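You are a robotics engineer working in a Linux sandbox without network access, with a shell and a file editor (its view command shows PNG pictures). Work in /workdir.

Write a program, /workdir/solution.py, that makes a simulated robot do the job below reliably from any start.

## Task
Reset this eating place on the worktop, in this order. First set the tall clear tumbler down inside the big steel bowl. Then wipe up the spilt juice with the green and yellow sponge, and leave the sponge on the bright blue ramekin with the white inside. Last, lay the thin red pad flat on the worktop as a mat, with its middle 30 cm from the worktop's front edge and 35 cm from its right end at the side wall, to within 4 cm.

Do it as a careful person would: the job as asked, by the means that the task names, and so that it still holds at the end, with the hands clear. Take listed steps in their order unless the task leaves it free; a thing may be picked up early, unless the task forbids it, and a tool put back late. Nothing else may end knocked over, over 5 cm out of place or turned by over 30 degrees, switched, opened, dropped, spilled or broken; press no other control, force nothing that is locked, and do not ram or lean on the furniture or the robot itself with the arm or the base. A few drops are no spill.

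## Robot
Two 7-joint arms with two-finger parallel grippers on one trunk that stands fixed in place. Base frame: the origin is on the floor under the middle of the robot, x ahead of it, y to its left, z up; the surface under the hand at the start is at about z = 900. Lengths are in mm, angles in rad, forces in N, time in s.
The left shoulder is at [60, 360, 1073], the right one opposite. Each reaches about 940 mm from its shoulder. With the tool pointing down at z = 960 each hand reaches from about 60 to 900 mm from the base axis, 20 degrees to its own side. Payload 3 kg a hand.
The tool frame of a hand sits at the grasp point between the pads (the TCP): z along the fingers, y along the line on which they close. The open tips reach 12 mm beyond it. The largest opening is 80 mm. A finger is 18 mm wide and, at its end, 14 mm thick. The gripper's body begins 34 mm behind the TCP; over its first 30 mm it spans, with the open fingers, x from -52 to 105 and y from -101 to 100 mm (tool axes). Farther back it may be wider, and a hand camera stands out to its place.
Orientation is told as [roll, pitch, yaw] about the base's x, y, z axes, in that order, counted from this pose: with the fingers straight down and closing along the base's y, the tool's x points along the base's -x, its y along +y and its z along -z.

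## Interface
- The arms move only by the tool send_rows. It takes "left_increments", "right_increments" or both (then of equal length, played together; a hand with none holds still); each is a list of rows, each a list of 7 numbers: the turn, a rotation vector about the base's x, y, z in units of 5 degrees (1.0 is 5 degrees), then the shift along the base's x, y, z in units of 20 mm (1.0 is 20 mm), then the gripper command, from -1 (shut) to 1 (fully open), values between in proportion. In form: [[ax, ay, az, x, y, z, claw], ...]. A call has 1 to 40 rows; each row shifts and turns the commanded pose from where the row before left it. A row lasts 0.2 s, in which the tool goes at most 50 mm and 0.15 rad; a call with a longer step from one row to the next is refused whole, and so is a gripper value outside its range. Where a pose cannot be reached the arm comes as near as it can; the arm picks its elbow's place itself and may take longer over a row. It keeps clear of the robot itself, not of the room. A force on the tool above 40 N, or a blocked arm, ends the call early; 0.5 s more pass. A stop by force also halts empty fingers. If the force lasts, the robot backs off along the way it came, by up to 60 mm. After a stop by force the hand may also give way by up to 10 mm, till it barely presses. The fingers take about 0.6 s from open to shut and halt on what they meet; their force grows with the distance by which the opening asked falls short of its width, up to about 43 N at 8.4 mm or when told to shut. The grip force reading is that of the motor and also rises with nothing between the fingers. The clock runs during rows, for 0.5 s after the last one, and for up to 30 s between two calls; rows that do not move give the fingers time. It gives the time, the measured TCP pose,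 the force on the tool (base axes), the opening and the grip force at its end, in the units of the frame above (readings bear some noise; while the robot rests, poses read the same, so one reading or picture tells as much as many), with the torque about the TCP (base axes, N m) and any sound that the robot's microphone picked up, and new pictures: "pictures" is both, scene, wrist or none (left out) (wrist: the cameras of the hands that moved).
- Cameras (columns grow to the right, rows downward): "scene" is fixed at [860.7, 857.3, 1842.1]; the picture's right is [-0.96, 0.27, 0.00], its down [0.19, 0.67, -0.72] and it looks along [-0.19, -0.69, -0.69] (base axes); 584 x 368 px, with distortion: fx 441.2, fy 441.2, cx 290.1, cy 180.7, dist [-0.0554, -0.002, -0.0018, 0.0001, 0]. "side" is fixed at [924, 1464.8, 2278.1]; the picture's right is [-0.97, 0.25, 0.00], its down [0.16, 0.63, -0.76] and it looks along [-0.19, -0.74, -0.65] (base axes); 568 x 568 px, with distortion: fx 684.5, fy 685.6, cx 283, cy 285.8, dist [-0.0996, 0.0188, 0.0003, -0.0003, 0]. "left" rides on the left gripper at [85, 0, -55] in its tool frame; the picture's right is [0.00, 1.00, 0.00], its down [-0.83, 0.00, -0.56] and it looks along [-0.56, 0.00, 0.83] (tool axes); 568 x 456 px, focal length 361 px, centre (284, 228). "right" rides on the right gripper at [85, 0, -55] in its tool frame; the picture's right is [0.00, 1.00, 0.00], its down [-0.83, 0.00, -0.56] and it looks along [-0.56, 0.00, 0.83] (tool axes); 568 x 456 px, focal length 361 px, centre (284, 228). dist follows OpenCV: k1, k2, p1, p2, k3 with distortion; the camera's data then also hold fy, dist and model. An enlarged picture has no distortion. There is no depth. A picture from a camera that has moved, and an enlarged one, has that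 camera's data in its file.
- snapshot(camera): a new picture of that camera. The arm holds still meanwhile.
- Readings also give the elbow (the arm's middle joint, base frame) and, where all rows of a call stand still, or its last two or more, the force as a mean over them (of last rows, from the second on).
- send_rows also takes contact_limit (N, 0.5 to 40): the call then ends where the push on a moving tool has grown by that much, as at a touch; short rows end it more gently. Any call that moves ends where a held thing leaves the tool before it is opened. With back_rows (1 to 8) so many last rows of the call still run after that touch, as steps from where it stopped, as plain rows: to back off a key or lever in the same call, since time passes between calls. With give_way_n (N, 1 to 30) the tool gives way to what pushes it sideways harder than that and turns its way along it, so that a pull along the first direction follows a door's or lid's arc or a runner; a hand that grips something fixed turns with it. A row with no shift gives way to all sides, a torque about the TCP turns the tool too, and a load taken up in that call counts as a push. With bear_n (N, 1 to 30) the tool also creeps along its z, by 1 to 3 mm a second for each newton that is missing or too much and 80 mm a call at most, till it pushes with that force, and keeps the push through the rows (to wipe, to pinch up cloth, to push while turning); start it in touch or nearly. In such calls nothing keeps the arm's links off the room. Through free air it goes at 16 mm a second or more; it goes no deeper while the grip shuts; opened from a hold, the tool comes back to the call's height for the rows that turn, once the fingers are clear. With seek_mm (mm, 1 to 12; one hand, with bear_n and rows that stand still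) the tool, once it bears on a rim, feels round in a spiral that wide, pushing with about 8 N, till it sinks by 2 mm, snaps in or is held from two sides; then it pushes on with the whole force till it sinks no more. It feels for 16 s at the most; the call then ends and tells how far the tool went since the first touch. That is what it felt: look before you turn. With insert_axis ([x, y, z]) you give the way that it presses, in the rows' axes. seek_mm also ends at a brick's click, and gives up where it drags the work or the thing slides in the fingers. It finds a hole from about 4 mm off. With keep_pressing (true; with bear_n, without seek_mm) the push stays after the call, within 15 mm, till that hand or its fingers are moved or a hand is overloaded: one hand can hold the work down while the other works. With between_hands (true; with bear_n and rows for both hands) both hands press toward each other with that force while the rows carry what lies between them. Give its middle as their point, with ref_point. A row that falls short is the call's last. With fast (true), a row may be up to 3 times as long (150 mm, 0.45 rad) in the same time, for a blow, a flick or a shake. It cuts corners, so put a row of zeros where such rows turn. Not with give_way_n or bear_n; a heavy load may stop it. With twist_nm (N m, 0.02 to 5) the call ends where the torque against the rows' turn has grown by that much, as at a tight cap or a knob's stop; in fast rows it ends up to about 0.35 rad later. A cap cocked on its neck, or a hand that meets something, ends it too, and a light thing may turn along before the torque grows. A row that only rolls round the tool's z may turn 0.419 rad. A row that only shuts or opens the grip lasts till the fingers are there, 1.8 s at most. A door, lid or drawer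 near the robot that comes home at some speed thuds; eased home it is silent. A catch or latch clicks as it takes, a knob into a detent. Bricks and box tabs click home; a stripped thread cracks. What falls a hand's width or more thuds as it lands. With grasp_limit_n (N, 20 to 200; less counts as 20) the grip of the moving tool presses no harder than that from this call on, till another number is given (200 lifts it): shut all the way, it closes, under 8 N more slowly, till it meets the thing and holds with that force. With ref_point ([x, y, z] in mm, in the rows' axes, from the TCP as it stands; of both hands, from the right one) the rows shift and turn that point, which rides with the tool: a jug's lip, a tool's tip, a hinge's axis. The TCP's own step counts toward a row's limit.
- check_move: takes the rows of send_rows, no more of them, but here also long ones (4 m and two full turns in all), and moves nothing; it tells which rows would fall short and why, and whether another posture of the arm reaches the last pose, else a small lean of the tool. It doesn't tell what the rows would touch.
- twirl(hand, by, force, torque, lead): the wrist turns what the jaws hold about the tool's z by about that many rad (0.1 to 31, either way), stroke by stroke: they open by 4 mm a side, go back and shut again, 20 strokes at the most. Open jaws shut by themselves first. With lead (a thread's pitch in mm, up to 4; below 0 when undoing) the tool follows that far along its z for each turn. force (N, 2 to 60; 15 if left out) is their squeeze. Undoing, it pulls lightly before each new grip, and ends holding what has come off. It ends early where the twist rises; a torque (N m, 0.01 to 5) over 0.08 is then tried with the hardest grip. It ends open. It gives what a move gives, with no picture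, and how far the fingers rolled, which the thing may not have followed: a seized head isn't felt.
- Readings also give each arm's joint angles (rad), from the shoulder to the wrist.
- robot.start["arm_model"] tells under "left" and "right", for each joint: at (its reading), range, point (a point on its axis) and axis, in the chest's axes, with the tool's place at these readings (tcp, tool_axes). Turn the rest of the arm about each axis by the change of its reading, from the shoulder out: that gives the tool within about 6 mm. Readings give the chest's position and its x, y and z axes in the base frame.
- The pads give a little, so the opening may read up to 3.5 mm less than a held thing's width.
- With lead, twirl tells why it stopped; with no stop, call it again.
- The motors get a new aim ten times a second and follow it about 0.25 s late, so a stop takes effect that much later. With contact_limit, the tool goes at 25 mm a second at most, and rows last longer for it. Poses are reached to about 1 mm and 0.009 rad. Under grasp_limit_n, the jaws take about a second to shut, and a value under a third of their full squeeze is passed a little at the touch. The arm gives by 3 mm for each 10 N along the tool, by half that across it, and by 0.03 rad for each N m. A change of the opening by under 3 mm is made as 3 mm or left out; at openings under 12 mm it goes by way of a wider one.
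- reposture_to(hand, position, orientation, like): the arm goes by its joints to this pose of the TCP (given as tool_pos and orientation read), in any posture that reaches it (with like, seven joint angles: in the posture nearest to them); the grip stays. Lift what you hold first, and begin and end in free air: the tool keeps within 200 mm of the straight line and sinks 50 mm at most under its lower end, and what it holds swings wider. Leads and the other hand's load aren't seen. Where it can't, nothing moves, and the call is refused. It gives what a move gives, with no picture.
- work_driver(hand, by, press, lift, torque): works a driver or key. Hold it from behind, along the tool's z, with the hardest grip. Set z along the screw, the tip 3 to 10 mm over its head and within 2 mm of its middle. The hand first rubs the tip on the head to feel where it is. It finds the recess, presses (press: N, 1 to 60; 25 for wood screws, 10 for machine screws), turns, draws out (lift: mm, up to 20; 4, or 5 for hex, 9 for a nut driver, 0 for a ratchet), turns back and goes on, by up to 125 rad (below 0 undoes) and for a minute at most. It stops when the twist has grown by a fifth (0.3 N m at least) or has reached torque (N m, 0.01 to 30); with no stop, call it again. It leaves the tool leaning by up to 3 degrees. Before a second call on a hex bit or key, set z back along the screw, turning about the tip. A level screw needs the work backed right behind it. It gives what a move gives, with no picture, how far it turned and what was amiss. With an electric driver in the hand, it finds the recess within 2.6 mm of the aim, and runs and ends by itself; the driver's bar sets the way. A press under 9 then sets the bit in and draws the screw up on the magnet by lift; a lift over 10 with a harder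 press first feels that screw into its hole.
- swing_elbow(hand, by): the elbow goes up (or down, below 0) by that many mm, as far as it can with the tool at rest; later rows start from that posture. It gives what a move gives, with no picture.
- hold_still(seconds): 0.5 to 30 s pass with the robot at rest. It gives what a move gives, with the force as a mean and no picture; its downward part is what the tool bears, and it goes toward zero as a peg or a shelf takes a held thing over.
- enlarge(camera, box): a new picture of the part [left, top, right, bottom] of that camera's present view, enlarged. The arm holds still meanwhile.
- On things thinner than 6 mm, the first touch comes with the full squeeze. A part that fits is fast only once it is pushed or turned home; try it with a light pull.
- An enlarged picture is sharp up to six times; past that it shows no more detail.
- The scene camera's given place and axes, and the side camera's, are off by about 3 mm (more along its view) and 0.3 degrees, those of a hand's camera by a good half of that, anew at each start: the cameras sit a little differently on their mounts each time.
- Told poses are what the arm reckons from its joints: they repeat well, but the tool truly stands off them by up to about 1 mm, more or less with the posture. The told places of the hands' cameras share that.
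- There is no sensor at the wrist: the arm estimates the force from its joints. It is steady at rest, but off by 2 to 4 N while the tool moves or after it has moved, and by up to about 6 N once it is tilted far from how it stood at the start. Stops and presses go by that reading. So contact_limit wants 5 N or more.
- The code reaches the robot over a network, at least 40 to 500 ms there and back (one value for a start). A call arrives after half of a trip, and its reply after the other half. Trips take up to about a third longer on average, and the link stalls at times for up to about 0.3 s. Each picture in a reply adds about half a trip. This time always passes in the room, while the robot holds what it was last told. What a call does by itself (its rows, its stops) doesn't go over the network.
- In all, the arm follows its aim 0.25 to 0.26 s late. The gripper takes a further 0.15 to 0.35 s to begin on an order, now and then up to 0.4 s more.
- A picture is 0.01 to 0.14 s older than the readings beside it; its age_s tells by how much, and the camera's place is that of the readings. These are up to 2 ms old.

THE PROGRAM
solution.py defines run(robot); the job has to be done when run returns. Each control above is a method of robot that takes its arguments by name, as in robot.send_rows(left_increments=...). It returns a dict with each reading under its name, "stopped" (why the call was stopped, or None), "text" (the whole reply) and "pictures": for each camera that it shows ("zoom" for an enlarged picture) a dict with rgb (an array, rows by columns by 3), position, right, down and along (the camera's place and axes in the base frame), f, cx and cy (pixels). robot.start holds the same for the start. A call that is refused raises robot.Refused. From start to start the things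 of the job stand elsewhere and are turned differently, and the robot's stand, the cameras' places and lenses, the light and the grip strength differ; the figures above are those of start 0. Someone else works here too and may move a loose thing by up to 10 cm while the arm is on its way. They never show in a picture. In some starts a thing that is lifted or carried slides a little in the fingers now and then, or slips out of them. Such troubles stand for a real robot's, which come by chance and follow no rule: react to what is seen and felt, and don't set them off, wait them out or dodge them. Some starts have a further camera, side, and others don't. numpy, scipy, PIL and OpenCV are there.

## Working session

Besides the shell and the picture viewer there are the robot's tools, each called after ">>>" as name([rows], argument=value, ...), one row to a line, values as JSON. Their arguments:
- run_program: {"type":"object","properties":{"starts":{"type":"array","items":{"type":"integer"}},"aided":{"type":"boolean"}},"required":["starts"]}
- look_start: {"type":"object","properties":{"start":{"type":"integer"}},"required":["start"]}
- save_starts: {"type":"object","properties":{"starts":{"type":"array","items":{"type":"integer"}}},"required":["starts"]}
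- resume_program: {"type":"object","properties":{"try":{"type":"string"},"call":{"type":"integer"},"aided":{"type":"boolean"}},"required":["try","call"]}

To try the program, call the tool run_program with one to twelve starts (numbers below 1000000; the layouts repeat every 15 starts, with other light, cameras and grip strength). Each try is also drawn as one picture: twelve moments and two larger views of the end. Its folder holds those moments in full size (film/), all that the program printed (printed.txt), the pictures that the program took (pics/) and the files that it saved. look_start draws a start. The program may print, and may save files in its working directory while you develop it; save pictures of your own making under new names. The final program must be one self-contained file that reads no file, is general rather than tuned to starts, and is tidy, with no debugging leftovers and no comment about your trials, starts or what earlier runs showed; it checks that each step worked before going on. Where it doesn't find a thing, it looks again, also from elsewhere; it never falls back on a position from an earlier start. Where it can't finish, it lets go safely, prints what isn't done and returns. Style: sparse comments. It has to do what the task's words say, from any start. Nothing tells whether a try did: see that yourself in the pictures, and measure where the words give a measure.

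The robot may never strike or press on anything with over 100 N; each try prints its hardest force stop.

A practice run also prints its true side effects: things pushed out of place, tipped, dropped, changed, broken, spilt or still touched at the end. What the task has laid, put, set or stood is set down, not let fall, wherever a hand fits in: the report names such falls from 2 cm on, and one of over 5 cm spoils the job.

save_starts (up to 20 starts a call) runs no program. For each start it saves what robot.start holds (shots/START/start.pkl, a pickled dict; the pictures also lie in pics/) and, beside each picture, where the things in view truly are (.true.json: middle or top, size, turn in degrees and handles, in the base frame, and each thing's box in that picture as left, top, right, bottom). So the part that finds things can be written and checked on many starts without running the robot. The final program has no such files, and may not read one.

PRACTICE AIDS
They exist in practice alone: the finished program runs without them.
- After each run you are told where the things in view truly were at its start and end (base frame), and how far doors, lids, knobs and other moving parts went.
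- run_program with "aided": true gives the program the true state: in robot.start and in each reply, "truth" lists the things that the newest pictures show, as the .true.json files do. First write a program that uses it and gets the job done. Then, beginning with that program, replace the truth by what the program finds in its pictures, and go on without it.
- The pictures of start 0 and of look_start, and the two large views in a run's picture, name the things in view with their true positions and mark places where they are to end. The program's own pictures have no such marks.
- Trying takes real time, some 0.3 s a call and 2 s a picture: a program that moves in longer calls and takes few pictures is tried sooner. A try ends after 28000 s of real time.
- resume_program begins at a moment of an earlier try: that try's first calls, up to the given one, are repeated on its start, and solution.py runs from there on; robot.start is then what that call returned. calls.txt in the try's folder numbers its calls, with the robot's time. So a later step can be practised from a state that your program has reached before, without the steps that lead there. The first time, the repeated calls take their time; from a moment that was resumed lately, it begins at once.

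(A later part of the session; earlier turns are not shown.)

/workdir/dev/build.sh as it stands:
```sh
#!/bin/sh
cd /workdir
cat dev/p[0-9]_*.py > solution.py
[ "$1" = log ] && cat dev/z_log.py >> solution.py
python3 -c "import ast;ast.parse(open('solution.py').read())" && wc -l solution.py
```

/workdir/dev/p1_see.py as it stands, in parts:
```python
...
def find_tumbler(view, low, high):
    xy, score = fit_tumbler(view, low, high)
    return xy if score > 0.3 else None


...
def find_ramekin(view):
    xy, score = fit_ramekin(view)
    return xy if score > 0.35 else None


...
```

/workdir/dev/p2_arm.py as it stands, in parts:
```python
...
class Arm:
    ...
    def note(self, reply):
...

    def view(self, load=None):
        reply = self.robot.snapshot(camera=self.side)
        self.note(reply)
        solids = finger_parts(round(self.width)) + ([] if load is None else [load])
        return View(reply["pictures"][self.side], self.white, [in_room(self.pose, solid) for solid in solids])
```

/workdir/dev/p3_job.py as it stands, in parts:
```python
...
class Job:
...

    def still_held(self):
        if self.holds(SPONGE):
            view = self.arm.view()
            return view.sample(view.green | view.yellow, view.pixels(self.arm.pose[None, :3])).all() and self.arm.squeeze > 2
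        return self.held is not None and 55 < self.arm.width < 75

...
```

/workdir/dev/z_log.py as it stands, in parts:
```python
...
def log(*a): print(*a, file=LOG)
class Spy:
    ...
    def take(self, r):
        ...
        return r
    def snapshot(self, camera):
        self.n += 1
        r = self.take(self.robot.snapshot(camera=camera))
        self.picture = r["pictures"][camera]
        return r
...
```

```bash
s=s[:s.index('def load')]+'''NAMES = {"tumbler": "cut glass tumbler", "bowl": "steel mixing bowl", "ramekin": "ramekin", "sponge": "sponge", "pad": "scouring pad"}
def load(f,width=80):
    p=pickle.load(open(f,'rb')); side='left' if f.endswith('l.pkl') else 'right'
    if 'rgb' not in p: p['rgb']=cv2.imread(f[:-3]+'png')[...,::-1]
    pose=p['pose'][side]; width=p.get('width',width)
    parts=finger_parts(round(width))+([] if p.get('load') is None else [p['load']])
    v=View(p,p.get('white'),() if f.endswith('s.pkl') else [in_room(pose,q) for q in parts])
    return v,p
'''
open('/workdir/dev/lib.py','w').write(s)
E
cat > dev/t_close.py <<'E'
from lib import *
for f in sorted(glob.glob('/workdir/runs/004_*/t*.pkl'),key=lambda f:(f.split('/')[-2],int(''.join(c for c in f.split('/')[-1] if c.isdigit()))))+sorted(glob.glob('/workdir/runs/007_*/v[12].pkl')):
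    if f.endswith('s.pkl'): continue
    v,p=load(f); T=p['truth']; tr=lambda n:np.array(T[NAMES[n]]['centre'][:2])
    t=time.time(); g,gs=fit_tumbler(v,[420,-510],[1020,70]); b,bs=fit_bowl(v); r,rs=fit_ramekin(v)
    print(f[14:],p['pose']['right'][:3],f"tum {g-tr('tumbler')} {gs:.2f} bowl {b-tr('bowl')} {bs:.2f} ram {None if r is None else r-tr('ramekin')} {rs:.2f} {time.time()-t:.1f}s")
E
cd dev && python3 t_close.py
```

```text
1074 solution.py
004_start0/t0.pkl [ 449.7 -280.1 1329.9] tum [-1.7  0.7] 0.47 bowl [ 352.3 -214.3] 0.40 ram [-0.5 -0.3] 0.67 1.5s
004_start0/t1.pkl [ 639.4 -292.  1168.5] tum [-1.7 -0. ] 0.51 bowl [  67.  -444.3] 0.11 ram [ -1.6 -42. ] 0.30 1.4s
004_start0/t2.pkl [ 713.7 -282.3 1062.2] tum [ 0.  -0.3] 0.52 bowl [ 224.  -430.7] 0.08 ram None 0.00 1.2s
004_start0/t3.pkl [ 754.1 -276.7 1005.1] tum [ 0.3 -1.3] 0.35 bowl [ 345. -459.] 0.04 ram None 0.00 1.2s
004_start0/t4.pkl [ 753.9 -276.9 1005.1] tum [ 0.3 -0.7] 0.39 bowl [ 341.  -456.7] 0.05 ram None 0.00 1.1s
004_start0/t5.pkl [ 754.3 -276.6 1034.4] tum [-3.7 -0. ] 0.33 bowl [ 338.3 -454. ] 0.05 ram None 0.00 1.1s
004_start0/t6l.pkl [ 506.3  274.3 1140.8] tum [ 232.  -230.3] 0.18 bowl [ 0.7 -4. ] 0.51 ram [603.8 724.8] 0.30 1.1s
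004_start0/t6.pkl [ 506.3  274.3 1140.8] tum [ 136.  -204.7] 0.03 bowl [-1.7 -0.7] 0.80 ram None 0.00 1.3s
004_start0/t7.pkl [ 507.5  274.2 1026.4] tum [ -96.3 -793.3] 0.00 bowl [ 1. -1.] 0.31 ram None 0.00 1.2s
004_start0/t8.pkl [ 506.1  274.6 1008.3] tum [ -94.3 -793.3] 0.00 bowl [-3.  -6.3] 0.15 ram None 0.00 1.2s
004_start0/t9.pkl [ 506.2  274.5 1008.3] tum [ -94.3 -793.3] 0.00 bowl [-3.  -6.3] 0.15 ram None 0.00 1.1s
004_start0/t10.pkl [ 479.5  236.6 1073.1] tum [ -24.3 -198.7] 0.03 bowl [-0.  -1.7] 0.45 ram None 0.00 1.1s
004_start0/t11.pkl [ 479.6  236.2 1174. ] tum [ -18. -207.] 0.06 bowl [-0.3 -2.3] 0.81 ram [-1.7 10.4] 0.20 1.3s
004_start0/t11l.pkl [ 479.6  236.2 1174. ] tum [ 288.  -339.3] 0.10 bowl [ 0.3 -3.7] 0.68 ram [ 0.4 -1.6] 0.66 1.2s
004_start11/t0.pkl [ 449.2 -279.4 1329.9] tum [-4.3 -1. ] 0.53 bowl [-62.3 -90.7] 0.25 ram [-2.4 -1.8] 0.74 1.2s
004_start11/t1.pkl [ 774.  -316.4 1168.5] tum [ 0.3 -1.7] 0.55 bowl [ 229. -326.] 0.13 ram [0.  1.5] 0.47 1.1s
004_start11/t2.pkl [ 846.5 -310.9 1063.3] tum [1.  0.3] 0.62 bowl [ 177. -403.] 0.06 ram None 0.00 1.2s
004_start11/t3.pkl [ 887.2 -309.  1003.9] tum [ 0.7 -0. ] 0.41 bowl [ 241.7 -401.3] 0.03 ram None 0.00 1.0s
004_start11/t4.pkl [ 886.9 -309.4 1003.7] tum [ 0.3 -0. ] 0.41 bowl [ 211.3 -403. ] 0.03 ram None 0.00 1.2s
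004_start11/t5.pkl [ 887.  -308.7 1036. ] tum [-2.7  0.3] 0.51 bowl [ 231.3 -372. ] 0.04 ram None 0.00 1.1s
004_start11/t6l.pkl [ 612.4  202.4 1140.2] tum [-69.7 366.7] 0.13 bowl [ 0.3 -1.3] 0.67 ram [-2.4 -3.7] 0.22 1.3s
004_start11/t6.pkl [ 612.4  202.4 1140.2] tum [-272.   381.3] 0.15 bowl [-3. -3.] 0.74 ram [-83.1  95.1] 0.17 1.1s
004_start11/t7.pkl [ 614.2  203.1 1026.6] tum [-224.7  385.7] 0.02 bowl [1.  0.7] 0.31 ram None 0.00 1.1s
004_start11/t8.pkl [ 612.9  203.3 1002.8] tum [-226.3  384.3] 0.03 bowl [-3.7 -4. ] 0.11 ram None 0.00 1.2s
004_start11/t9.pkl [ 612.8  203.4 1002.4] tum [-224.   383.7] 0.02 bowl [-4. -4.] 0.11 ram None 0.00 1.2s
004_start11/t10.pkl [ 581.3  170.1 1067. ] tum [-197.3  323.7] 0.04 bowl [ 1.  -0.3] 0.41 ram None 0.00 1.3s
004_start11/t11.pkl [ 580.4  169.8 1167.7] tum [-385.7  381.7] 0.18 bowl [-0.7 -2. ] 0.83 ram [-3.8 -0.4] 0.26 1.2s
004_start11/t11l.pkl [ 580.4  169.8 1167.7] tum [-175.   356.7] 0.18 bowl [-1. -1.] 0.67 ram [-3.1  2.8] 0.61 1.3s
004_start14/t0.pkl [ 450.6 -280.  1328.6] tum [3. 1.] 0.48 bowl [-18.  -13.3] 0.25 ram [2.2 1.5] 0.76 1.2s
004_start14/t1.pkl [ 818.  -219.1 1147.5] tum [-1.7 -0.7] 0.51 bowl [ 136.  -279.7] 0.16 ram [-1.8 -0.3] 0.50 1.4s
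004_start14/t2.pkl [ 907.2 -202.8 1056.3] tum [-0.7 -1.3] 0.64 bowl [ 267.7 -253.3] 0.12 ram None 0.00 1.2s
004_start14/t3.pkl [ 956.7 -193.5 1008.4] tum [-0.3 -2.3] 0.26 bowl [ 258.  -299.7] 0.08 ram None 0.00 1.3s
004_start14/t4.pkl [ 956.5 -192.4 1007.5] tum [-2.7 -3. ] 0.37 bowl [ 269.3 -312. ] 0.06 ram None 0.00 1.2s
004_start14/t5.pkl [ 957.3 -194.4 1034.6] tum [-1.3  4. ] 0.34 bowl [ 255.7 -330.3] 0.06 ram None 0.00 1.2s
004_start14/t6l.pkl [ 594.9  153.8 1143.7] tum [ 240.3 -179. ] 0.23 bowl [ 2.7 -4. ] 0.56 ram [ 13.8 -27.2] 0.24 1.1s
004_start14/t6.pkl [ 594.9  153.8 1143.7] tum [-25.  -99.7] 0.24 bowl [-1.3 -3.7] 0.88 ram [-5.4  2.2] 0.25 1.3s
004_start14/t7.pkl [ 596.   154.9 1027.3] tum [  -2.3 -103. ] 0.07 bowl [-3.7 -0.3] 0.35 ram None 0.00 1.2s
004_start14/t8.pkl [ 596.5  152.8 1015.3] tum [  -2.  -100.7] 0.05 bowl [-0.3 -3. ] 0.31 ram None 0.00 1.3s
004_start14/t9.pkl [ 595.5  153.6 1016. ] tum [ 41.7 -94.3] 0.05 bowl [-1.3 -2.3] 0.31 ram None 0.00 1.2s
004_start14/t10.pkl [ 554.8  113.8 1071.8] tum [ -30.7 -125.3] 0.05 bowl [-1.7 -2.7] 0.46 ram None 0.00 1.3s
004_start14/t11.pkl [ 555.   114.3 1172.3] tum [ 143.  -163.3] 0.14 bowl [-2.3 -3. ] 0.83 ram [-0.8 -0.7] 0.64 1.3s
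004_start14/t11l.pkl [ 555.   114.3 1172.3] tum [ 131.3 -135. ] 0.17 bowl [ 0.  -3.3] 0.65 ram [ 1.1 -4.8] 0.73 1.3s
007_start1/v1.pkl [ 519.2 -260.1 1340.5] tum [-1.7 -3.7] 0.49 bowl [-11. -71.] 0.27 ram [ 0.4 -0.4] 0.62 1.2s
007_start1/v2.pkl [ 519.8  -80.2 1299.8] tum [-0.7 -0.7] 0.52 bowl [-1.3  5.3] 0.86 ram [ 1.1 -0.7] 0.44 1.2s
007_start13/v1.pkl [ 519.6 -259.7 1340.2] tum [ 1.3 -0. ] 0.53 bowl [-35.7 -77. ] 0.27 ram [2.  3.3] 0.54 1.2s
007_start13/v2.pkl [ 519.5  -80.3 1300.3] tum [-2.  1.] 0.26 bowl [-4.3  5. ] 0.86 ram [2.  0.5] 0.82 1.2s
007_start2/v1.pkl [ 519.4 -260.1 1340.2] tum [ 1.3 -6. ] 0.44 bowl [-23.3 -76. ] 0.28 ram [ 2.9 -2.6] 0.67 1.2s
007_start2/v2.pkl [ 520.1  -80.1 1300.6] tum [-251.   354.3] 0.20 bowl [3.7 2.3] 0.88 ram [ 0.2 -2.4] 0.58 1.2s
007_start21/v1.pkl [ 519.8 -259.9 1340.3] tum [2.7 0.7] 0.48 bowl [-2.7  4.3] 0.46 ram [3.7 2. ] 0.73 1.4s
007_start21/v2.pkl [ 519.6  -79.  1299.7] tum [2.7 1. ] 0.52 bowl [1.  1.7] 0.85 ram [4.7 1.4] 0.72 1.2s
007_start26/v1.pkl [ 520.4 -260.2 1339.5] tum [-5. -4.] 0.56 bowl [-37.7 -84. ] 0.28 ram [-5.  -3.2] 0.54 1.3s
007_start26/v2.pkl [ 518.8  -79.7 1300.1] tum [-366.7  -57. ] 0.24 bowl [-1.7 -3.7] 0.76 ram [-1.4 -3.7] 0.71 1.2s
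007_start9/v1.pkl [ 520.1 -260.  1340.3] tum [ 2.7 -2.7] 0.53 bowl [ 149.3 -234.3] 0.18 ram [2.6 1. ] 0.61 1.2s
007_start9/v2.pkl [ 520.1  -79.1 1299.1] tum [-265.3  252.3] 0.24 bowl [-3.3  5.3] 0.56 ram [ 2.7 -0. ] 0.52 1.3s
```

```bash
cd /workdir && wc -l dev/p[0-9]_*.py && sed -i 's/return xy if score > 0.3 else None/return xy if score > 0.33 else None/; s/return xy if score > 0.35 else None/return xy if score > 0.38 else None/' dev/p1_see.py && dev/build.sh log
```

```text
  104 dev/p0_head.py
  271 dev/p1_see.py
  127 dev/p2_arm.py
  495 dev/p3_job.py
  997 total
1074 solution.py
```

>>> run_program(starts=[1,13], aided=true)

```text
start 1: the program crashed; ended at 5 s after 3 calls; force stops 0; side effects: sponge was laid on the spill, not wiped over it; picture: runs/008_start1/film.png
truly, at the start (base frame, mm): cut glass tumbler middle [729.0, -216.0, 959.0], turned -50.0 degrees; steel mixing bowl middle [530.0, 170.0, 953.0], turned -90.0 degrees; sponge middle [577.0, -6.0, 916.0]; ramekin middle [700.0, 20.0, 923.0], turned -90.0 degrees; scouring pad middle [460.0, -332.0, 905.0], turned 54.0 degrees; right end of the worktop top [965.0, -320.0, 900.0], turned -90.0 degrees; oil bottle cap middle [820.0, 285.0, 1113.0], turned -80.0 degrees; yellow egg separator middle [720.0, 138.0, 944.0], turned -115.0 degrees; clean floral bowl middle [730.0, 160.0, 928.0], turned -90.0 degrees; oil bottle middle [820.0, 285.0, 1009.0], turned -80.0 degrees; salt pot middle [700.0, 285.0, 920.0], turned -90.0 degrees; lemon juice jug middle [715.0, 395.0, 940.0], turned 110.0 degrees; kitchen scale tare button middle [884.0, 135.0, 919.0], slid to -0.0 (shut 0.0, open 2.0)
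truly, at the end (base frame, mm): cut glass tumbler middle [729.0, -216.0, 959.0], turned -50.0 degrees; steel mixing bowl middle [530.0, 170.0, 953.0], turned -90.0 degrees; sponge middle [577.0, -6.0, 916.0]; ramekin middle [700.0, 20.0, 923.0], turned -90.0 degrees; scouring pad middle [460.0, -332.0, 905.0], turned 54.0 degrees; right end of the worktop top [965.0, -320.0, 900.0], turned -90.0 degrees
truly, parts that move: kitchen scale tare button slides from 0 (shut) to 2 (open) mm: -0 at the start, -0 to -0 on the way, -0 at the end
Traceback (most recent call last):
  File "solution.py", line 1074, in run
    spy = Spy(robot); _run(spy); log("elbow min y", spy.elbow)
                      ~~~~^^^^^
  File "solution.py", line 994, in run
    undone = list(dropwhile(lambda name: job.attempt(name, steps[name], robot.Refused), steps))
  File "solution.py", line 994, in <lambda>
    undone = list(dropwhile(lambda name: job.attempt(name, steps[name], robot.Refused), steps))
                                         ~~~~~~~~~~~^^^^^^^^^^^^^^^^^^^^^^^^^^^^^^^^^^
  File "solution.py", line 1070, in _spy_attempt
    return _attempt(self, name, logged, refused)
  File "solution.py", line 972, in attempt
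    step()
    ~~~~^^
  File "solution.py", line 1068, in logged
    try: step()
         ~~~~^^
  File "solution.py", line 786, in survey
    self.seek("worktop")
    ~~~~~~~~~^^^^^^^^^^^
  File "solution.py", line 623, in seek
    if name in self.look(name):
               ~~~~~~~~~^^^^^^
  File "solution.py", line 1048, in _spy_look
    t0 = _time.process_time(); found = _look(self, *also); T = self.arm.robot.truth; out = []
                                       ~~~~~^^^^^^^^^^^^^
  File "solution.py", line 596, in look
    view = self.latest = self.arm.view(self.held.solid() if sponge_held else None)
                         ~~~~~~~~~~~~~^^^^^^^^^^^^^^^^^^^^^^^^^^^^^^^^^^^^^^^^^^^^
  File "solution.py", line 1039, in _spy_view
    v = _view(self, load); s = self.robot; s.k += 1
  File "solution.py", line 500, in view
    self.note(reply)
    ~~~~~~~~~^^^^^^^
  File "solution.py", line 450, in note
    turn = Rotation.from_euler("xyz", reply[f"{self.side}_orientation"])
                                      ~~~~~^^^^^^^^^^^^^^^^^^^^^^^^^^^^
KeyError: 'right_orientation'

start 13: the program crashed; ended at 5 s after 3 calls; force stops 0; side effects: sponge was laid on the spill, not wiped over it; picture: runs/008_start13/film.png
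truly, at the start (base frame, mm): cut glass tumbler middle [871.0, -304.0, 959.0], turned 154.0 degrees; steel mixing bowl middle [593.0, 193.0, 953.0], turned -8.0 degrees; sponge middle [590.0, -37.0, 916.0]; ramekin middle [925.0, -25.0, 923.0], turned 177.0 degrees; scouring pad middle [601.0, -296.0, 905.0], turned -3.0 degrees; right end of the worktop top [1065.0, -320.0, 900.0], turned -90.0 degrees; oil bottle cap middle [920.0, 285.0, 1113.0], turned -80.0 degrees; yellow egg separator middle [820.0, 138.0, 944.0], turned -115.0 degrees; clean floral bowl middle [830.0, 160.0, 928.0], turned -90.0 degrees; salt pot middle [800.0, 285.0, 920.0], turned -90.0 degrees; oil bottle middle [920.0, 285.0, 1009.0], turned -80.0 degrees; lemon juice jug middle [815.0, 395.0, 940.0], turned 110.0 degrees
truly, at the end (base frame, mm): cut glass tumbler middle [871.0, -304.0, 959.0], turned 154.0 degrees; steel mixing bowl middle [593.0, 193.0, 953.0], turned -8.0 degrees; sponge middle [590.0, -37.0, 916.0]; ramekin middle [925.0, -25.0, 923.0], turned 177.0 degrees; scouring pad middle [601.0, -296.0, 905.0], turned -3.0 degrees; right end of the worktop top [1065.0, -320.0, 900.0], turned -90.0 degrees
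Traceback (most recent call last):
  File "solution.py", line 1074, in run
    spy = Spy(robot); _run(spy); log("elbow min y", spy.elbow)
                      ~~~~^^^^^
  File "solution.py", line 994, in run
    undone = list(dropwhile(lambda name: job.attempt(name, steps[name], robot.Refused), steps))
  File "solution.py", line 994, in <lambda>
    undone = list(dropwhile(lambda name: job.attempt(name, steps[name], robot.Refused), steps))
                                         ~~~~~~~~~~~^^^^^^^^^^^^^^^^^^^^^^^^^^^^^^^^^^
  File "solution.py", line 1070, in _spy_attempt
    return _attempt(self, name, logged, refused)
  File "solution.py", line 972, in attempt
    step()
    ~~~~^^
  File "solution.py", line 1068, in logged
    try: step()
         ~~~~^^
  File "solution.py", line 786, in survey
    self.seek("worktop")
    ~~~~~~~~~^^^^^^^^^^^
  File "solution.py", line 623, in seek
    if name in self.look(name):
               ~~~~~~~~~^^^^^^
  File "solution.py", line 1048, in _spy_look
    t0 = _time.process_time(); found = _look(self, *also); T = self.arm.robot.truth; out = []
                                       ~~~~~^^^^^^^^^^^^^
  File "solution.py", line 596, in look
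    view = self.latest = self.arm.view(self.held.solid() if sponge_held else None)
                         ~~~~~~~~~~~~~^^^^^^^^^^^^^^^^^^^^^^^^^^^^^^^^^^^^^^^^^^^^
  File "solution.py", line 1039, in _spy_view
    v = _view(self, load); s = self.robot; s.k += 1
  File "solution.py", line 500, in view
    self.note(reply)
    ~~~~~~~~~^^^^^^^
  File "solution.py", line 450, in note
    turn = Rotation.from_euler("xyz", reply[f"{self.side}_orientation"])
                                      ~~~~~^^^^^^^^^^^^^^^^^^^^^^^^^^^^
KeyError: 'right_orientation'
```

```bash
cd /workdir && python3 - <<'E'
s=open('/workdir/dev/p2_arm.py').read()
s=s.replace('''        reply = self.robot.snapshot(camera=self.side)
        self.note(reply)
''','''        reply = self.robot.snapshot(camera=self.side)
''')
s=s.replace('''    def view(self''','''    def pause(self):
        self.note(self.robot.hold_still(seconds=0.5))

    def view(self''')
open('/workdir/dev/p2_arm.py','w').write(s)
s=open('/workdir/dev/p3_job.py').read()
s=s.replace('''    def still_held(self):
''','''    def still_held(self):
        self.arm.pause()
''')
open('/workdir/dev/p3_job.py','w').write(s)
s=open('/workdir/dev/z_log.py').read()
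s=s.replace('''    def snapshot(''','''    def hold_still(self, **k):
        self.n += 1
        r = self.robot.hold_still(**k)
        log(f"{self.n:3d} still F", r["right_force"], "w", r["right_gripper_width"], "gf", r["right_finger_force"])
        return self.take(r)
    def snapshot(''')
open('/workdir/dev/z_log.py','w').write(s)
E
dev/build.sh log
```

```text
1082 solution.py
```

>>> run_program(starts=[1], aided=true)

```text
start 1: the program ran to its end; ended at 207 s after 107 calls; force stops 0; side effects: none; picture: runs/009_start1/film.png
truly, at the start (base frame, mm): cut glass tumbler middle [729.0, -216.0, 959.0], turned -50.0 degrees; steel mixing bowl middle [530.0, 170.0, 953.0], turned -90.0 degrees; sponge middle [577.0, -6.0, 916.0]; ramekin middle [700.0, 20.0, 923.0], turned -90.0 degrees; scouring pad middle [460.0, -332.0, 905.0], turned 54.0 degrees; right end of the worktop top [965.0, -320.0, 900.0], turned -90.0 degrees; oil bottle cap middle [820.0, 285.0, 1113.0], turned -80.0 degrees; yellow egg separator middle [720.0, 138.0, 944.0], turned -115.0 degrees; clean floral bowl middle [730.0, 160.0, 928.0], turned -90.0 degrees; oil bottle middle [820.0, 285.0, 1009.0], turned -80.0 degrees; salt pot middle [700.0, 285.0, 920.0], turned -90.0 degrees; lemon juice jug middle [715.0, 395.0, 940.0], turned 110.0 degrees; kitchen scale tare button middle [884.0, 135.0, 919.0], slid to -0.0 (shut 0.0, open 2.0)
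truly, at the end (base frame, mm): cut glass tumbler middle [526.0, 171.0, 962.0], turned -7.0 degrees; steel mixing bowl middle [530.0, 170.0, 953.0], turned -90.0 degrees; sponge middle [700.0, 16.0, 962.0]; ramekin middle [700.0, 20.0, 923.0], turned -90.0 degrees; scouring pad middle [706.0, -194.0, 905.0], turned 100.0 degrees; right end of the worktop top [965.0, -320.0, 900.0], turned -90.0 degrees
truly, parts that move: kitchen scale tare button slides from 0 (shut) to 2 (open) mm: -0 at the start, -0 to -0 on the way, -0 at the end; dial turns from 0 (shut) to 355 (open) degrees: 0 at the start, 0 to 0 on the way, 0 at the end
lay the pad in its place: stopped in row 7 (right hand): the arm was blocked (forearm on something outside); the commanded pose is now the measured one
lay the pad in its place: stopped in row 4 (right hand): the arm was blocked (forearm on something outside); the commanded pose is now the measured one
All done.
```

```bash
cd /workdir && cut -c1-230 runs/009_start1/log.txt
```

```text
== find the things
  1 t=2.6 l rows 10 {} [379.3, 429.9, 1330.1] [  0.  -0. -45.] F [0.3, -1.0, 0.0] w 79.9 gf 0.0 el [-65.0, 408.9, 1371.0]  
  2 t=4.5 r rows 6 {} [520.2, -260.3, 1339.9] [-0. 15. -0.] F [-2.9, -0.6, -0.4] w 79.9 gf 0.1 el [142.7, -343.9, 1388.0]  
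  3 picture v01
      look ('worktop',) ramekin[ 0.7 -0.8] pad[-2.4 -2.1] sponge[-1.3 -0.1] worktop@[ 400. -548.] 0.9s
  4 t=8.0 r rows 9 {} [539.0, -19.0, 1319.7] [ 0. 10.  0.] F [-1.8, -1.5, -1.3] w 79.9 gf 0.0 el [230.0, -262.9, 1335.1]  
  5 picture v02
      look () bowl[-3.7  1. ] ramekin[ 0.5 -0.5] sponge[-1.7 -1.8] 0.8s
== set the tumbler in the bowl
  6 t=11.5 r rows 9 {} [520.5, -260.7, 1340.4] [ 0. 15.  0.] F [-3.1, -0.8, -2.2] w 79.9 gf 0.1 el [143.0, -343.8, 1388.2]  
  7 picture v03
      look ('tumbler',) ramekin[ 0.1 -0.7] pad[-2.3 -2.2] sponge[-1.4 -0.1] tumbler[ 1.2 -3. ] 1.4s
  8 check 13 every row is in reach
      choose 15 (11.7, array([ 728. , -219.5, 1006.3,   34.3,    7.2,  191.9]), 80.0, (np.float64(2.294305745404184), np.float64(106.27660817715596), 35), 'gap', np.float64(115.3)) 0.0s
  9 t=21.1 r rows 37 {} [689.3, -227.4, 1064.5] [  -0.   35. -168.] F [-2.4, -1.6, -1.0] w 79.9 gf 0.0 el [169.9, -336.1, 1380.1]  
 10 picture v04
      look ('tumbler',) tumbler[1.2 1.7] 1.3s
 11 t=23.8 r rows 3 {} [701.7, -219.8, 1043.4] [  -0.   35. -168.] F [-3.9, 1.3, 1.3] w 79.9 gf 0.0 el [190.0, -331.0, 1371.0]  
 12 t=26.8 r rows 12 {'contact_limit': 7} [728.3, -215.8, 1005.7] [  -0.   35. -168.] F [-0.6, 0.8, -0.5] w 79.9 gf 0.1 el [228.1, -324.0, 1351.0]  
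 13 picture v05
      look ('tumbler',) tumbler[-0.4 -1. ] 1.4s
 14 t=30.3 r rows 1 {'grasp_limit_n': 30} [728.6, -215.6, 1005.8] [  -0.   35. -168.] F [-1.1, -0.9, -1.4] w 68.9 gf 26.2 el [228.1, -324.0, 1351.0]  
 15 t=31.7 r rows 4 {} [729.0, -215.7, 1035.6] [  -0.   35. -168.] F [-1.1, 0.3, -2.7] w 68.9 gf 26.3 el [215.1, -327.0, 1359.1]  
      truth moved cut glass tumbler [729.0, -216.0, 959.0] -> [729.0, -216.0, 989.0] tilt 0
 16 still F [-1.2, 0.3, -2.7] w 68.9 gf 26.0
 17 check 9 every row is in reach
      choose 4 (0, array([ 524.8,  169.3, 1010.3,   23.1,   26.3,  228.7]), 80.0, None, 'gap', np.float64(101.6)) 0.0s
 18 t=37.7 r rows 21 {} [524.1, 170.4, 1144.9] [   0.   35. -131.] F [-1.3, -1.4, -3.9] w 68.6 gf 24.5 el [162.8, -268.8, 1368.8]  
      truth moved cut glass tumbler [729.0, -216.0, 989.0] -> [527.0, 171.0, 1098.0] tilt 1
 19 picture v06
      look ('bowl',) bowl[-5.   0.3] ramekin[ 1.4 -0.6] 0.9s
 20 t=40.6 r rows 6 {} [524.0, 168.3, 1055.0] [   0.   35. -131.] F [-2.8, 0.2, -3.7] w 68.6 gf 23.8 el [184.8, -251.0, 1355.1]  
      truth moved cut glass tumbler [527.0, 171.0, 1098.0] -> [527.0, 169.0, 1009.0] tilt 1
 21 picture v07l
 22 t=42.9 r rows 2 {} [523.3, 168.4, 1032.3] [   0.   35. -131.] F [-3.9, -0.8, -2.7] w 68.0 gf 25.9 el [191.9, -246.0, 1348.9]  
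      truth moved cut glass tumbler [527.0, 169.0, 1009.0] -> [526.0, 170.0, 985.0] tilt 0
 23 t=45.3 r rows 8 {'contact_limit': 5} [523.7, 169.0, 1009.3] [   0.   35. -131.] F [-2.8, -1.6, -2.8] w 68.0 gf 26.3 el [199.9, -238.9, 1342.0] stopped in row 8 (right hand): the force on the tool changed by as much as was aske
      truth moved cut glass tumbler [526.0, 170.0, 985.0] -> [527.0, 171.0, 963.0] tilt 0
 24 still F [-2.7, -1.4, -2.5] w 68.0 gf 26.1
 25 t=47.6 r rows 1 {} [523.7, 169.0, 1009.4] [  -0.   35. -132.] F [-2.9, -0.4, -0.8] w 79.9 gf 0.0 el [199.9, -238.9, 1342.0]  
 26 t=49.2 r rows 5 {} [497.0, 138.5, 1066.7] [  -0.   35. -132.] F [-2.2, 0.1, -1.4] w 79.9 gf 0.0 el [155.8, -274.9, 1373.0]  
 27 picture v08
      look () bowl[ 1.7 -2. ] 0.8s
== wipe up the juice
 28 t=58.8 r rows 40 {} [519.3, -261.5, 1341.3] [ 0. 15. -0.] F [-3.4, -1.1, -3.6] w 79.9 gf 0.0 el [145.1, -344.9, 1387.9]  
 29 picture v09
      look () ramekin[-0.1 -0.6] pad[-2.3 -2.2] sponge[-1.2 -0.1] 0.7s
      juice (1510, array([ 622.1, -181. ]))
 30 t=62.3 r rows 10 {} [575.2, -5.1, 1213.7] [ 0. -0.  0.] F [-2.5, -2.6, -2.9] w 79.9 gf 0.1 el [192.0, -289.1, 1362.9]  
 31 picture v10
      look ('sponge',) bowl[-6.3 -1. ] ramekin[ 1.  -0.2] sponge[-1.6 -1.2] 0.8s
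 32 check 9 every row is in reach
      choose 120 (np.float64(1.7), array([575.4,  -7.2, 923. ,  -0. ,   0. , 102.5]), 80.0, (0, np.float64(23.0), 0), 'gap', np.float64(11.0)) 0.1s
 33 t=68.1 r rows 20 {} [574.4, -6.1, 1004.0] [  0.  -0. 103.] F [-3.1, -0.7, -0.6] w 79.9 gf 0.1 el [221.0, -293.1, 1348.9]  
 34 picture v11
      look ('sponge',) ramekin[3.2 0.8] sponge[0.2 1. ] 0.8s
 35 t=70.3 r rows 3 {} [577.8, -5.8, 944.2] [  0.   0. 103.] F [-2.2, -0.8, -1.4] w 79.9 gf 0.0 el [244.9, -287.9, 1332.0]  
 36 t=72.1 r rows 6 {'contact_limit': 5} [577.2, -5.5, 923.0] [  0.  -0. 102.] F [-1.9, -0.2, -0.5] w 79.9 gf 0.0 el [252.9, -285.1, 1326.2]  
 37 t=74.2 r rows 1 {} [577.1, -5.6, 923.8] [  0.  -0. 102.] F [-1.9, -0.3, 0.4] w 30.8 gf 11.6 el [252.1, -285.1, 1326.0] stopped in row 1 (right hand): the held thing left the tool; the commanded pose is now the measured one 
 38 t=75.6 r rows 4 {} [577.3, -5.6, 953.7] [  0.  -0. 102.] F [-1.5, -2.1, -2.4] w 39.7 gf 7.4 el [240.0, -289.0, 1336.0]  
      truth moved sponge [577.0, -6.0, 917.0] -> [577.0, -6.0, 946.0] tilt None
 39 still F [-1.8, -1.5, -2.3] w 39.7 gf 6.8
 40 picture v12
 41 check 15 every row is in reach
      choose 24 (np.float64(8.1), array([ 599.6, -236.3,  923. ,   -0. ,    0. ,  105. ]), 38, None, 'gap', np.float64(27.9)) 0.1s
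 42 t=82.1 r rows 22 {} [668.4, -217.6, 983.6] [  0.  -0. 105.] F [-2.4, -0.9, -1.7] w 39.7 gf 7.5 el [238.0, -345.1, 1345.9]  
      truth moved sponge [577.0, -6.0, 946.0] -> [668.0, -218.0, 976.0] tilt None
 43 t=83.2 r rows 2 {} [667.9, -217.4, 944.8] [ -0.   0. 105.] F [-0.5, -1.4, -0.3] w 39.7 gf 7.0 el [252.0, -343.9, 1336.7]  
      truth moved sponge [668.0, -218.0, 976.0] -> [668.0, -218.0, 937.0] tilt None
 44 t=85.4 r rows 7 {'contact_limit': 5} [668.5, -218.6, 922.2] [  0.  -0. 105.] F [-1.4, 0.3, -0.5] w 39.7 gf 7.4 el [261.8, -344.9, 1328.9] stopped in row 7 (right hand): the force on the tool changed by as much as was asked; th
      truth moved sponge [668.0, -218.0, 937.0] -> [669.0, -219.0, 916.0] tilt None
 45 t=93.5 r rows 37 {'bear_n': 6, 'insert_axis': [0, 0, -1]} [599.8, -233.0, 916.0] [ -0.  -0. 105.] F [-3.5, 2.1, 5.3] w 39.7 gf 8.0 el [215.0, -346.9, 1359.9]  
      truth moved sponge [669.0, -219.0, 916.0] -> [599.0, -232.0, 916.0] tilt None
 46 t=94.9 r rows 4 {} [598.9, -236.2, 942.6] [ -0.  -0. 105.] F [-1.4, -2.2, -1.0] w 39.7 gf 7.2 el [199.0, -347.0, 1368.0]  
      truth moved sponge [599.0, -232.0, 916.0] -> [599.0, -237.0, 936.0] tilt None
 47 still F [-1.5, -2.2, -0.9] w 39.7 gf 7.4
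 48 picture v13
 49 t=99.4 r rows 13 {} [622.2, -181.5, 1213.2] [  0.   0. 105.] F [-1.6, -0.6, -0.2] w 39.7 gf 7.5 el [168.0, -334.0, 1379.9]  
      truth moved sponge [599.0, -236.0, 936.0] -> [623.0, -182.0, 1206.0] tilt None
 50 picture v14
      look ()  0.8s
      juice (0, '')
== leave the sponge on the ramekin
 51 t=103.0 r rows 10 {} [679.7, 6.5, 1212.5] [ -6.  -1. 105.] F [-2.7, -1.5, 0.3] w 39.7 gf 7.5 el [275.9, -262.0, 1297.9]  
      truth moved sponge [623.0, -182.0, 1206.0] -> [681.0, 6.0, 1206.0] tilt None
 52 picture v15
      look ('ramekin',) bowl[ 7.  -2.7] ramekin[0.7 0. ] 0.7s
 53 check 8 every row is in reach
      choose 210 (np.float64(3.4), array([698.2,  15.7, 969. ,  -0. ,   0. , 160. ]), 72, None, 'gap', np.float64(13.9)) 0.8s
 54 t=108.3 r rows 14 {} [667.2, 32.0, 1074.8] [ -0.   0. 160.] F [-2.4, -1.2, -1.1] w 39.7 gf 7.1 el [291.0, -268.1, 1285.0]  
      truth moved sponge [681.0, 6.0, 1206.0] -> [667.0, 32.0, 1068.0] tilt None
 55 picture v16
      look ('ramekin',) ramekin[2.2 0.7] 0.9s
 56 t=110.8 r rows 4 {} [699.4, 16.8, 1004.2] [  0.  -0. 160.] F [-1.9, -0.2, -0.1] w 39.7 gf 7.4 el [315.1, -268.1, 1254.2]  
      truth moved sponge [668.0, 32.0, 1067.0] -> [700.0, 17.0, 997.0] tilt None
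 57 t=111.6 r rows 1 {} [700.4, 16.3, 991.5] [  0.   0. 160.] F [-1.9, 0.4, -1.8] w 39.7 gf 7.9 el [317.9, -268.2, 1252.0]  
      truth moved sponge [700.0, 17.0, 997.0] -> [701.0, 16.0, 984.0] tilt None
 58 t=113.6 r rows 7 {'contact_limit': 5} [699.8, 16.3, 965.1] [  0.   0. 160.] F [-3.2, -2.2, 0.7] w 39.7 gf 7.1 el [321.0, -268.0, 1245.9]  
      truth moved sponge [701.0, 16.0, 984.0] -> [700.0, 16.0, 961.0] tilt None
 59 t=114.8 r rows 1 {} [699.6, 16.2, 964.1] [  0.   0. 160.] F [-2.7, -2.1, -1.5] w 71.6 gf 0.1 el [321.9, -268.1, 1245.9]  
 60 t=116.2 r rows 4 {} [698.9, 16.3, 1023.9] [  0.   0. 160.] F [-1.6, -0.6, -2.0] w 71.6 gf 0.2 el [312.1, -266.9, 1258.0]  
 61 t=118.1 r rows 6 {} [679.6, 6.3, 1213.1] [ -5.   4. 160.] F [-2.4, -0.9, -2.2] w 71.6 gf 0.1 el [280.2, -267.0, 1295.9]  
 62 picture v17
      look ('sponge',) bowl[-3.7  0.7] sponge[1.3 0.2] 0.8s
== lay the pad in its place
 63 t=122.2 r rows 13 {} [458.3, -334.1, 1213.9] [ -0.   0. 160.] F [-1.8, 0.1, -0.9] w 71.6 gf 0.1 el [-22.1, -318.0, 1386.0]  
 64 picture v18
      look ('pad',) pad[ 1.5 -0.8] 0.8s
 65 check 12 every row is in reach
      choose 756 (np.float64(45.8), array([ 603.7, -217.8,  914.5,    0. ,    0. ,   53.9]), 76, None, 'gap', np.float64(50.5)) 0.0s
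 66 t=128.8 r rows 20 {} [386.7, -395.2, 1035.0] [ 0. -1. 54.] F [-2.4, -0.7, -1.3] w 75.6 gf 0.0 el [-44.9, -221.9, 1349.9]  
 67 t=130.4 r rows 5 {} [385.8, -392.9, 935.8] [ 0.  0. 54.] F [-2.0, -1.1, -1.3] w 75.6 gf 0.0 el [9.1, -253.2, 1377.1]  
 68 t=132.2 r rows 6 {'contact_limit': 5} [385.8, -393.5, 914.7] [ 0.  0. 54.] F [-1.9, -0.9, -3.8] w 75.6 gf 0.1 el [29.0, -265.1, 1383.7]  
 69 t=139.4 r rows 33 {} [603.9, -218.0, 914.0] [-0.  0. 54.] F [-4.2, -1.6, -2.7] w 75.6 gf 0.1 el [238.2, -406.9, 1342.0]  
      truth moved scouring pad [460.0, -332.0, 905.0] -> [626.0, -159.0, 905.0] tilt 0
 70 t=140.2 r rows 1 {} [600.0, -222.0, 917.5] [-0.  0. 54.] F [-1.8, -1.9, -1.2] w 75.6 gf 0.0 el [232.1, -406.1, 1346.7]  
 71 t=141.7 r rows 4 {} [599.8, -221.7, 977.3] [-0.  0. 54.] F [-1.9, -1.4, -1.0] w 75.6 gf 0.0 el [197.8, -388.1, 1368.0]  
 72 t=143.9 r rows 8 {} [669.3, -164.3, 1214.0] [-0.  0. 54.] F [-2.9, -2.5, -2.2] w 79.7 gf 0.1 el [246.1, -373.0, 1341.1]  
 73 picture v19
      look ('pad',) ramekin[ 6.9 -3.9] pad[-1.1 -2.8] sponge[0.1 0.2] 0.8s
 74 check 8 every row is in reach
      choose 1026 (np.float64(33.4), array([ 644.9, -191.9,  914.5,    0. ,    0. ,    7. ]), 76, None, 'gap', np.float64(28.9)) 0.1s
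 75 t=148.8 r rows 12 {} [557.3, -179.2, 1034.3] [1. 0. 7.] F [-3.4, 0.6, -1.1] w 75.6 gf 0.0 el [130.0, -325.1, 1390.0]  
 76 t=150.4 r rows 5 {} [557.6, -179.6, 936.3] [-0. -0.  7.] F [-3.8, -2.4, 0.0] w 75.6 gf 0.0 el [199.9, -380.9, 1366.9]  
 77 t=152.2 r rows 6 {'contact_limit': 5} [556.7, -180.4, 914.6] [-0. -0.  7.] F [-1.9, 1.0, -1.5] w 75.6 gf 0.1 el [213.9, -386.9, 1358.9]  
 78 t=155.0 r rows 11 {} [644.9, -190.9, 914.3] [0. 0. 7.] F [-1.2, -1.6, -1.7] w 75.6 gf 0.1 el [274.1, -406.0, 1315.0]  
      truth moved scouring pad [626.0, -159.0, 905.0] -> [701.0, -160.0, 905.0] tilt 0
 79 t=155.9 r rows 1 {} [639.9, -191.0, 917.3] [0. 0. 7.] F [-1.5, -3.1, -0.9] w 75.6 gf 0.1 el [268.9, -406.1, 1318.8]  
 80 t=157.3 r rows 4 {} [640.0, -191.2, 977.4] [0. 0. 7.] F [-1.2, -0.7, -1.3] w 75.6 gf 0.1 el [243.0, -396.9, 1340.9]  
 81 t=159.5 r rows 8 {} [700.6, -171.8, 1213.6] [-0.  0.  7.] F [-1.9, -0.9, 0.0] w 79.7 gf 0.0 el [275.0, -361.8, 1319.0]  
 82 picture v20
      look ('pad',) ramekin[-7.3  3.3] pad[-1.7 -1.6] sponge[-1.1  1.2] 0.8s
 83 check 9 every row is in reach
      choose 612 (np.float64(4.8), array([ 700.5, -117. ,  916.9,   -2.5,   19.8,   97.2]), 76, None, 'gap', np.float64(23.3)) 0.0s
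 84 t=165.6 r rows 20 {} [701.5, -69.8, 1036.7] [ -0. -21.  97.] F [-2.3, -1.3, -1.5] w 75.6 gf 0.1 el [325.9, -425.2, 1249.8]  
 85 t=167.4 r rows 5 {} [702.7, -69.6, 939.2] [  0. -20.  97.] F [-2.5, -0.5, -3.5] w 75.6 gf 0.0 el [345.0, -428.1, 1216.9]  
 86 t=169.2 r rows 6 {'contact_limit': 5} [702.3, -69.7, 916.5] [  0. -20.  97.] F [-3.4, -0.2, -1.6] w 75.6 gf 0.1 el [349.0, -427.0, 1209.0]  
 87 t=171.1 r rows 7 {} [701.0, -101.3, 917.7] [  0. -21.  97.] F [-2.0, -1.0, -1.5] w 75.6 gf 0.2 el [340.2, -448.1, 1215.1] stopped in row 7 (right hand): the arm was blocked (forearm on something outside); the commanded pose is
      truth moved scouring pad [701.0, -160.0, 905.0] -> [703.0, -182.0, 905.0] tilt 0
!! stopped in row 7 (right hand): the arm was blocked (forearm on something outside); the commanded pose is now the measured one
 88 still F [-2.1, -1.0, -1.4] w 75.6 gf 0.0
 89 t=173.2 r rows 1 {} [701.0, -101.2, 917.6] [  0. -21.  97.] F [-2.0, -1.0, -1.4] w 79.7 gf 0.0 el [341.1, -447.9, 1215.2]  
 90 t=176.3 r rows 12 {} [700.7, -101.7, 1144.9] [  0. -20.  97.] F [-2.3, -1.4, -2.1] w 79.7 gf 0.1 el [301.9, -421.9, 1283.1]  
== lay the pad in its place
 91 t=178.2 r rows 6 {} [700.1, -162.4, 1214.2] [-0. -0. 97.] F [-1.6, -1.5, -0.1] w 79.7 gf 0.0 el [288.9, -377.8, 1305.0]  
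 92 picture v21
      look ('pad',) bowl[1.7 5.3] ramekin[3.9 1.1] sponge[1.2 0.5] 0.9s
 93 t=182.1 r rows 11 {} [647.7, -189.4, 1296.4] [-3. -5. 47.] F [-1.4, 0.0, -0.7] w 79.7 gf 0.1 el [210.1, -383.0, 1362.1]  
 94 picture v22
      look ('pad',) bowl[-6.3 -3.3] ramekin[-4.7 -0.5] pad[-1.1 -3.2] sponge[-0.5 -0.7] 0.8s
 95 check 8 every row is in reach
      choose 492 (np.float64(6.3), array([ 709.8, -115.8,  916.9,   -2.9,   19.8,   98.5]), 76, None, 'gap', np.float64(26.0)) 0.0s
 96 t=187.1 r rows 15 {} [712.2, -91.3, 1037.8] [ -0. -20.  98.] F [-1.9, -1.8, -1.1] w 75.6 gf 0.1 el [326.1, -428.2, 1250.0]  
 97 t=188.7 r rows 5 {} [712.9, -91.7, 938.9] [  0. -20.  98.] F [-1.3, -1.8, 0.9] w 75.6 gf 0.0 el [343.0, -432.0, 1219.0]  
 98 t=190.8 r rows 6 {'contact_limit': 5} [712.6, -92.4, 918.6] [  0. -20.  98.] F [-2.5, 0.1, -1.1] w 75.6 gf 0.0 el [348.1, -435.1, 1208.0] stopped in row 6 (right hand): the force on the tool changed by as much as was asked; th
 99 t=192.4 r rows 4 {} [709.5, -112.6, 920.6] [  0. -20.  98.] F [-2.0, -0.8, -1.6] w 75.6 gf 0.1 el [341.0, -448.0, 1215.1] stopped in row 4 (right hand): the arm was blocked (forearm on something outside); the commanded pose is
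      truth moved scouring pad [703.0, -182.0, 905.0] -> [706.0, -194.0, 905.0] tilt 0
!! stopped in row 4 (right hand): the arm was blocked (forearm on something outside); the commanded pose is now the measured one
100 still F [-2.0, -0.7, -1.6] w 75.6 gf 0.1
101 t=194.5 r rows 1 {} [709.5, -112.5, 920.6] [  0. -20.  98.] F [-2.0, -0.8, -1.6] w 79.7 gf 0.2 el [341.0, -448.0, 1215.1]  
102 t=197.5 r rows 12 {} [709.5, -113.0, 1144.7] [  0. -20.  98.] F [-0.2, 0.3, -2.7] w 79.7 gf 0.0 el [306.0, -419.1, 1280.1]  
== lay the pad in its place
103 t=199.3 r rows 6 {} [701.9, -185.5, 1214.3] [-0.  0. 98.] F [-2.5, -0.6, -3.4] w 79.7 gf 0.0 el [285.1, -389.1, 1307.9]  
104 picture v23
      look ('pad',) bowl[1. 6.] ramekin[4.7 1. ] sponge[1.4 0.9] 0.8s
105 t=203.1 r rows 11 {} [650.1, -211.4, 1296.4] [-3. -5. 45.] F [-1.2, 0.9, 0.2] w 79.7 gf 0.1 el [203.2, -386.0, 1365.8]  
106 picture v24
      look ('pad',) bowl[-7. -3.] ramekin[-5.4 -0.4] pad[-1.7 -3. ] sponge[-0.5 -0.4] 0.7s
== take the hand clear
107 t=207.0 r rows 12 {} [519.7, -260.7, 1339.9] [-0. 15.  0.] F [-2.2, -0.7, -1.6] w 79.7 gf 0.1 el [145.0, -348.0, 1387.9]  
elbow min y -448.1
```

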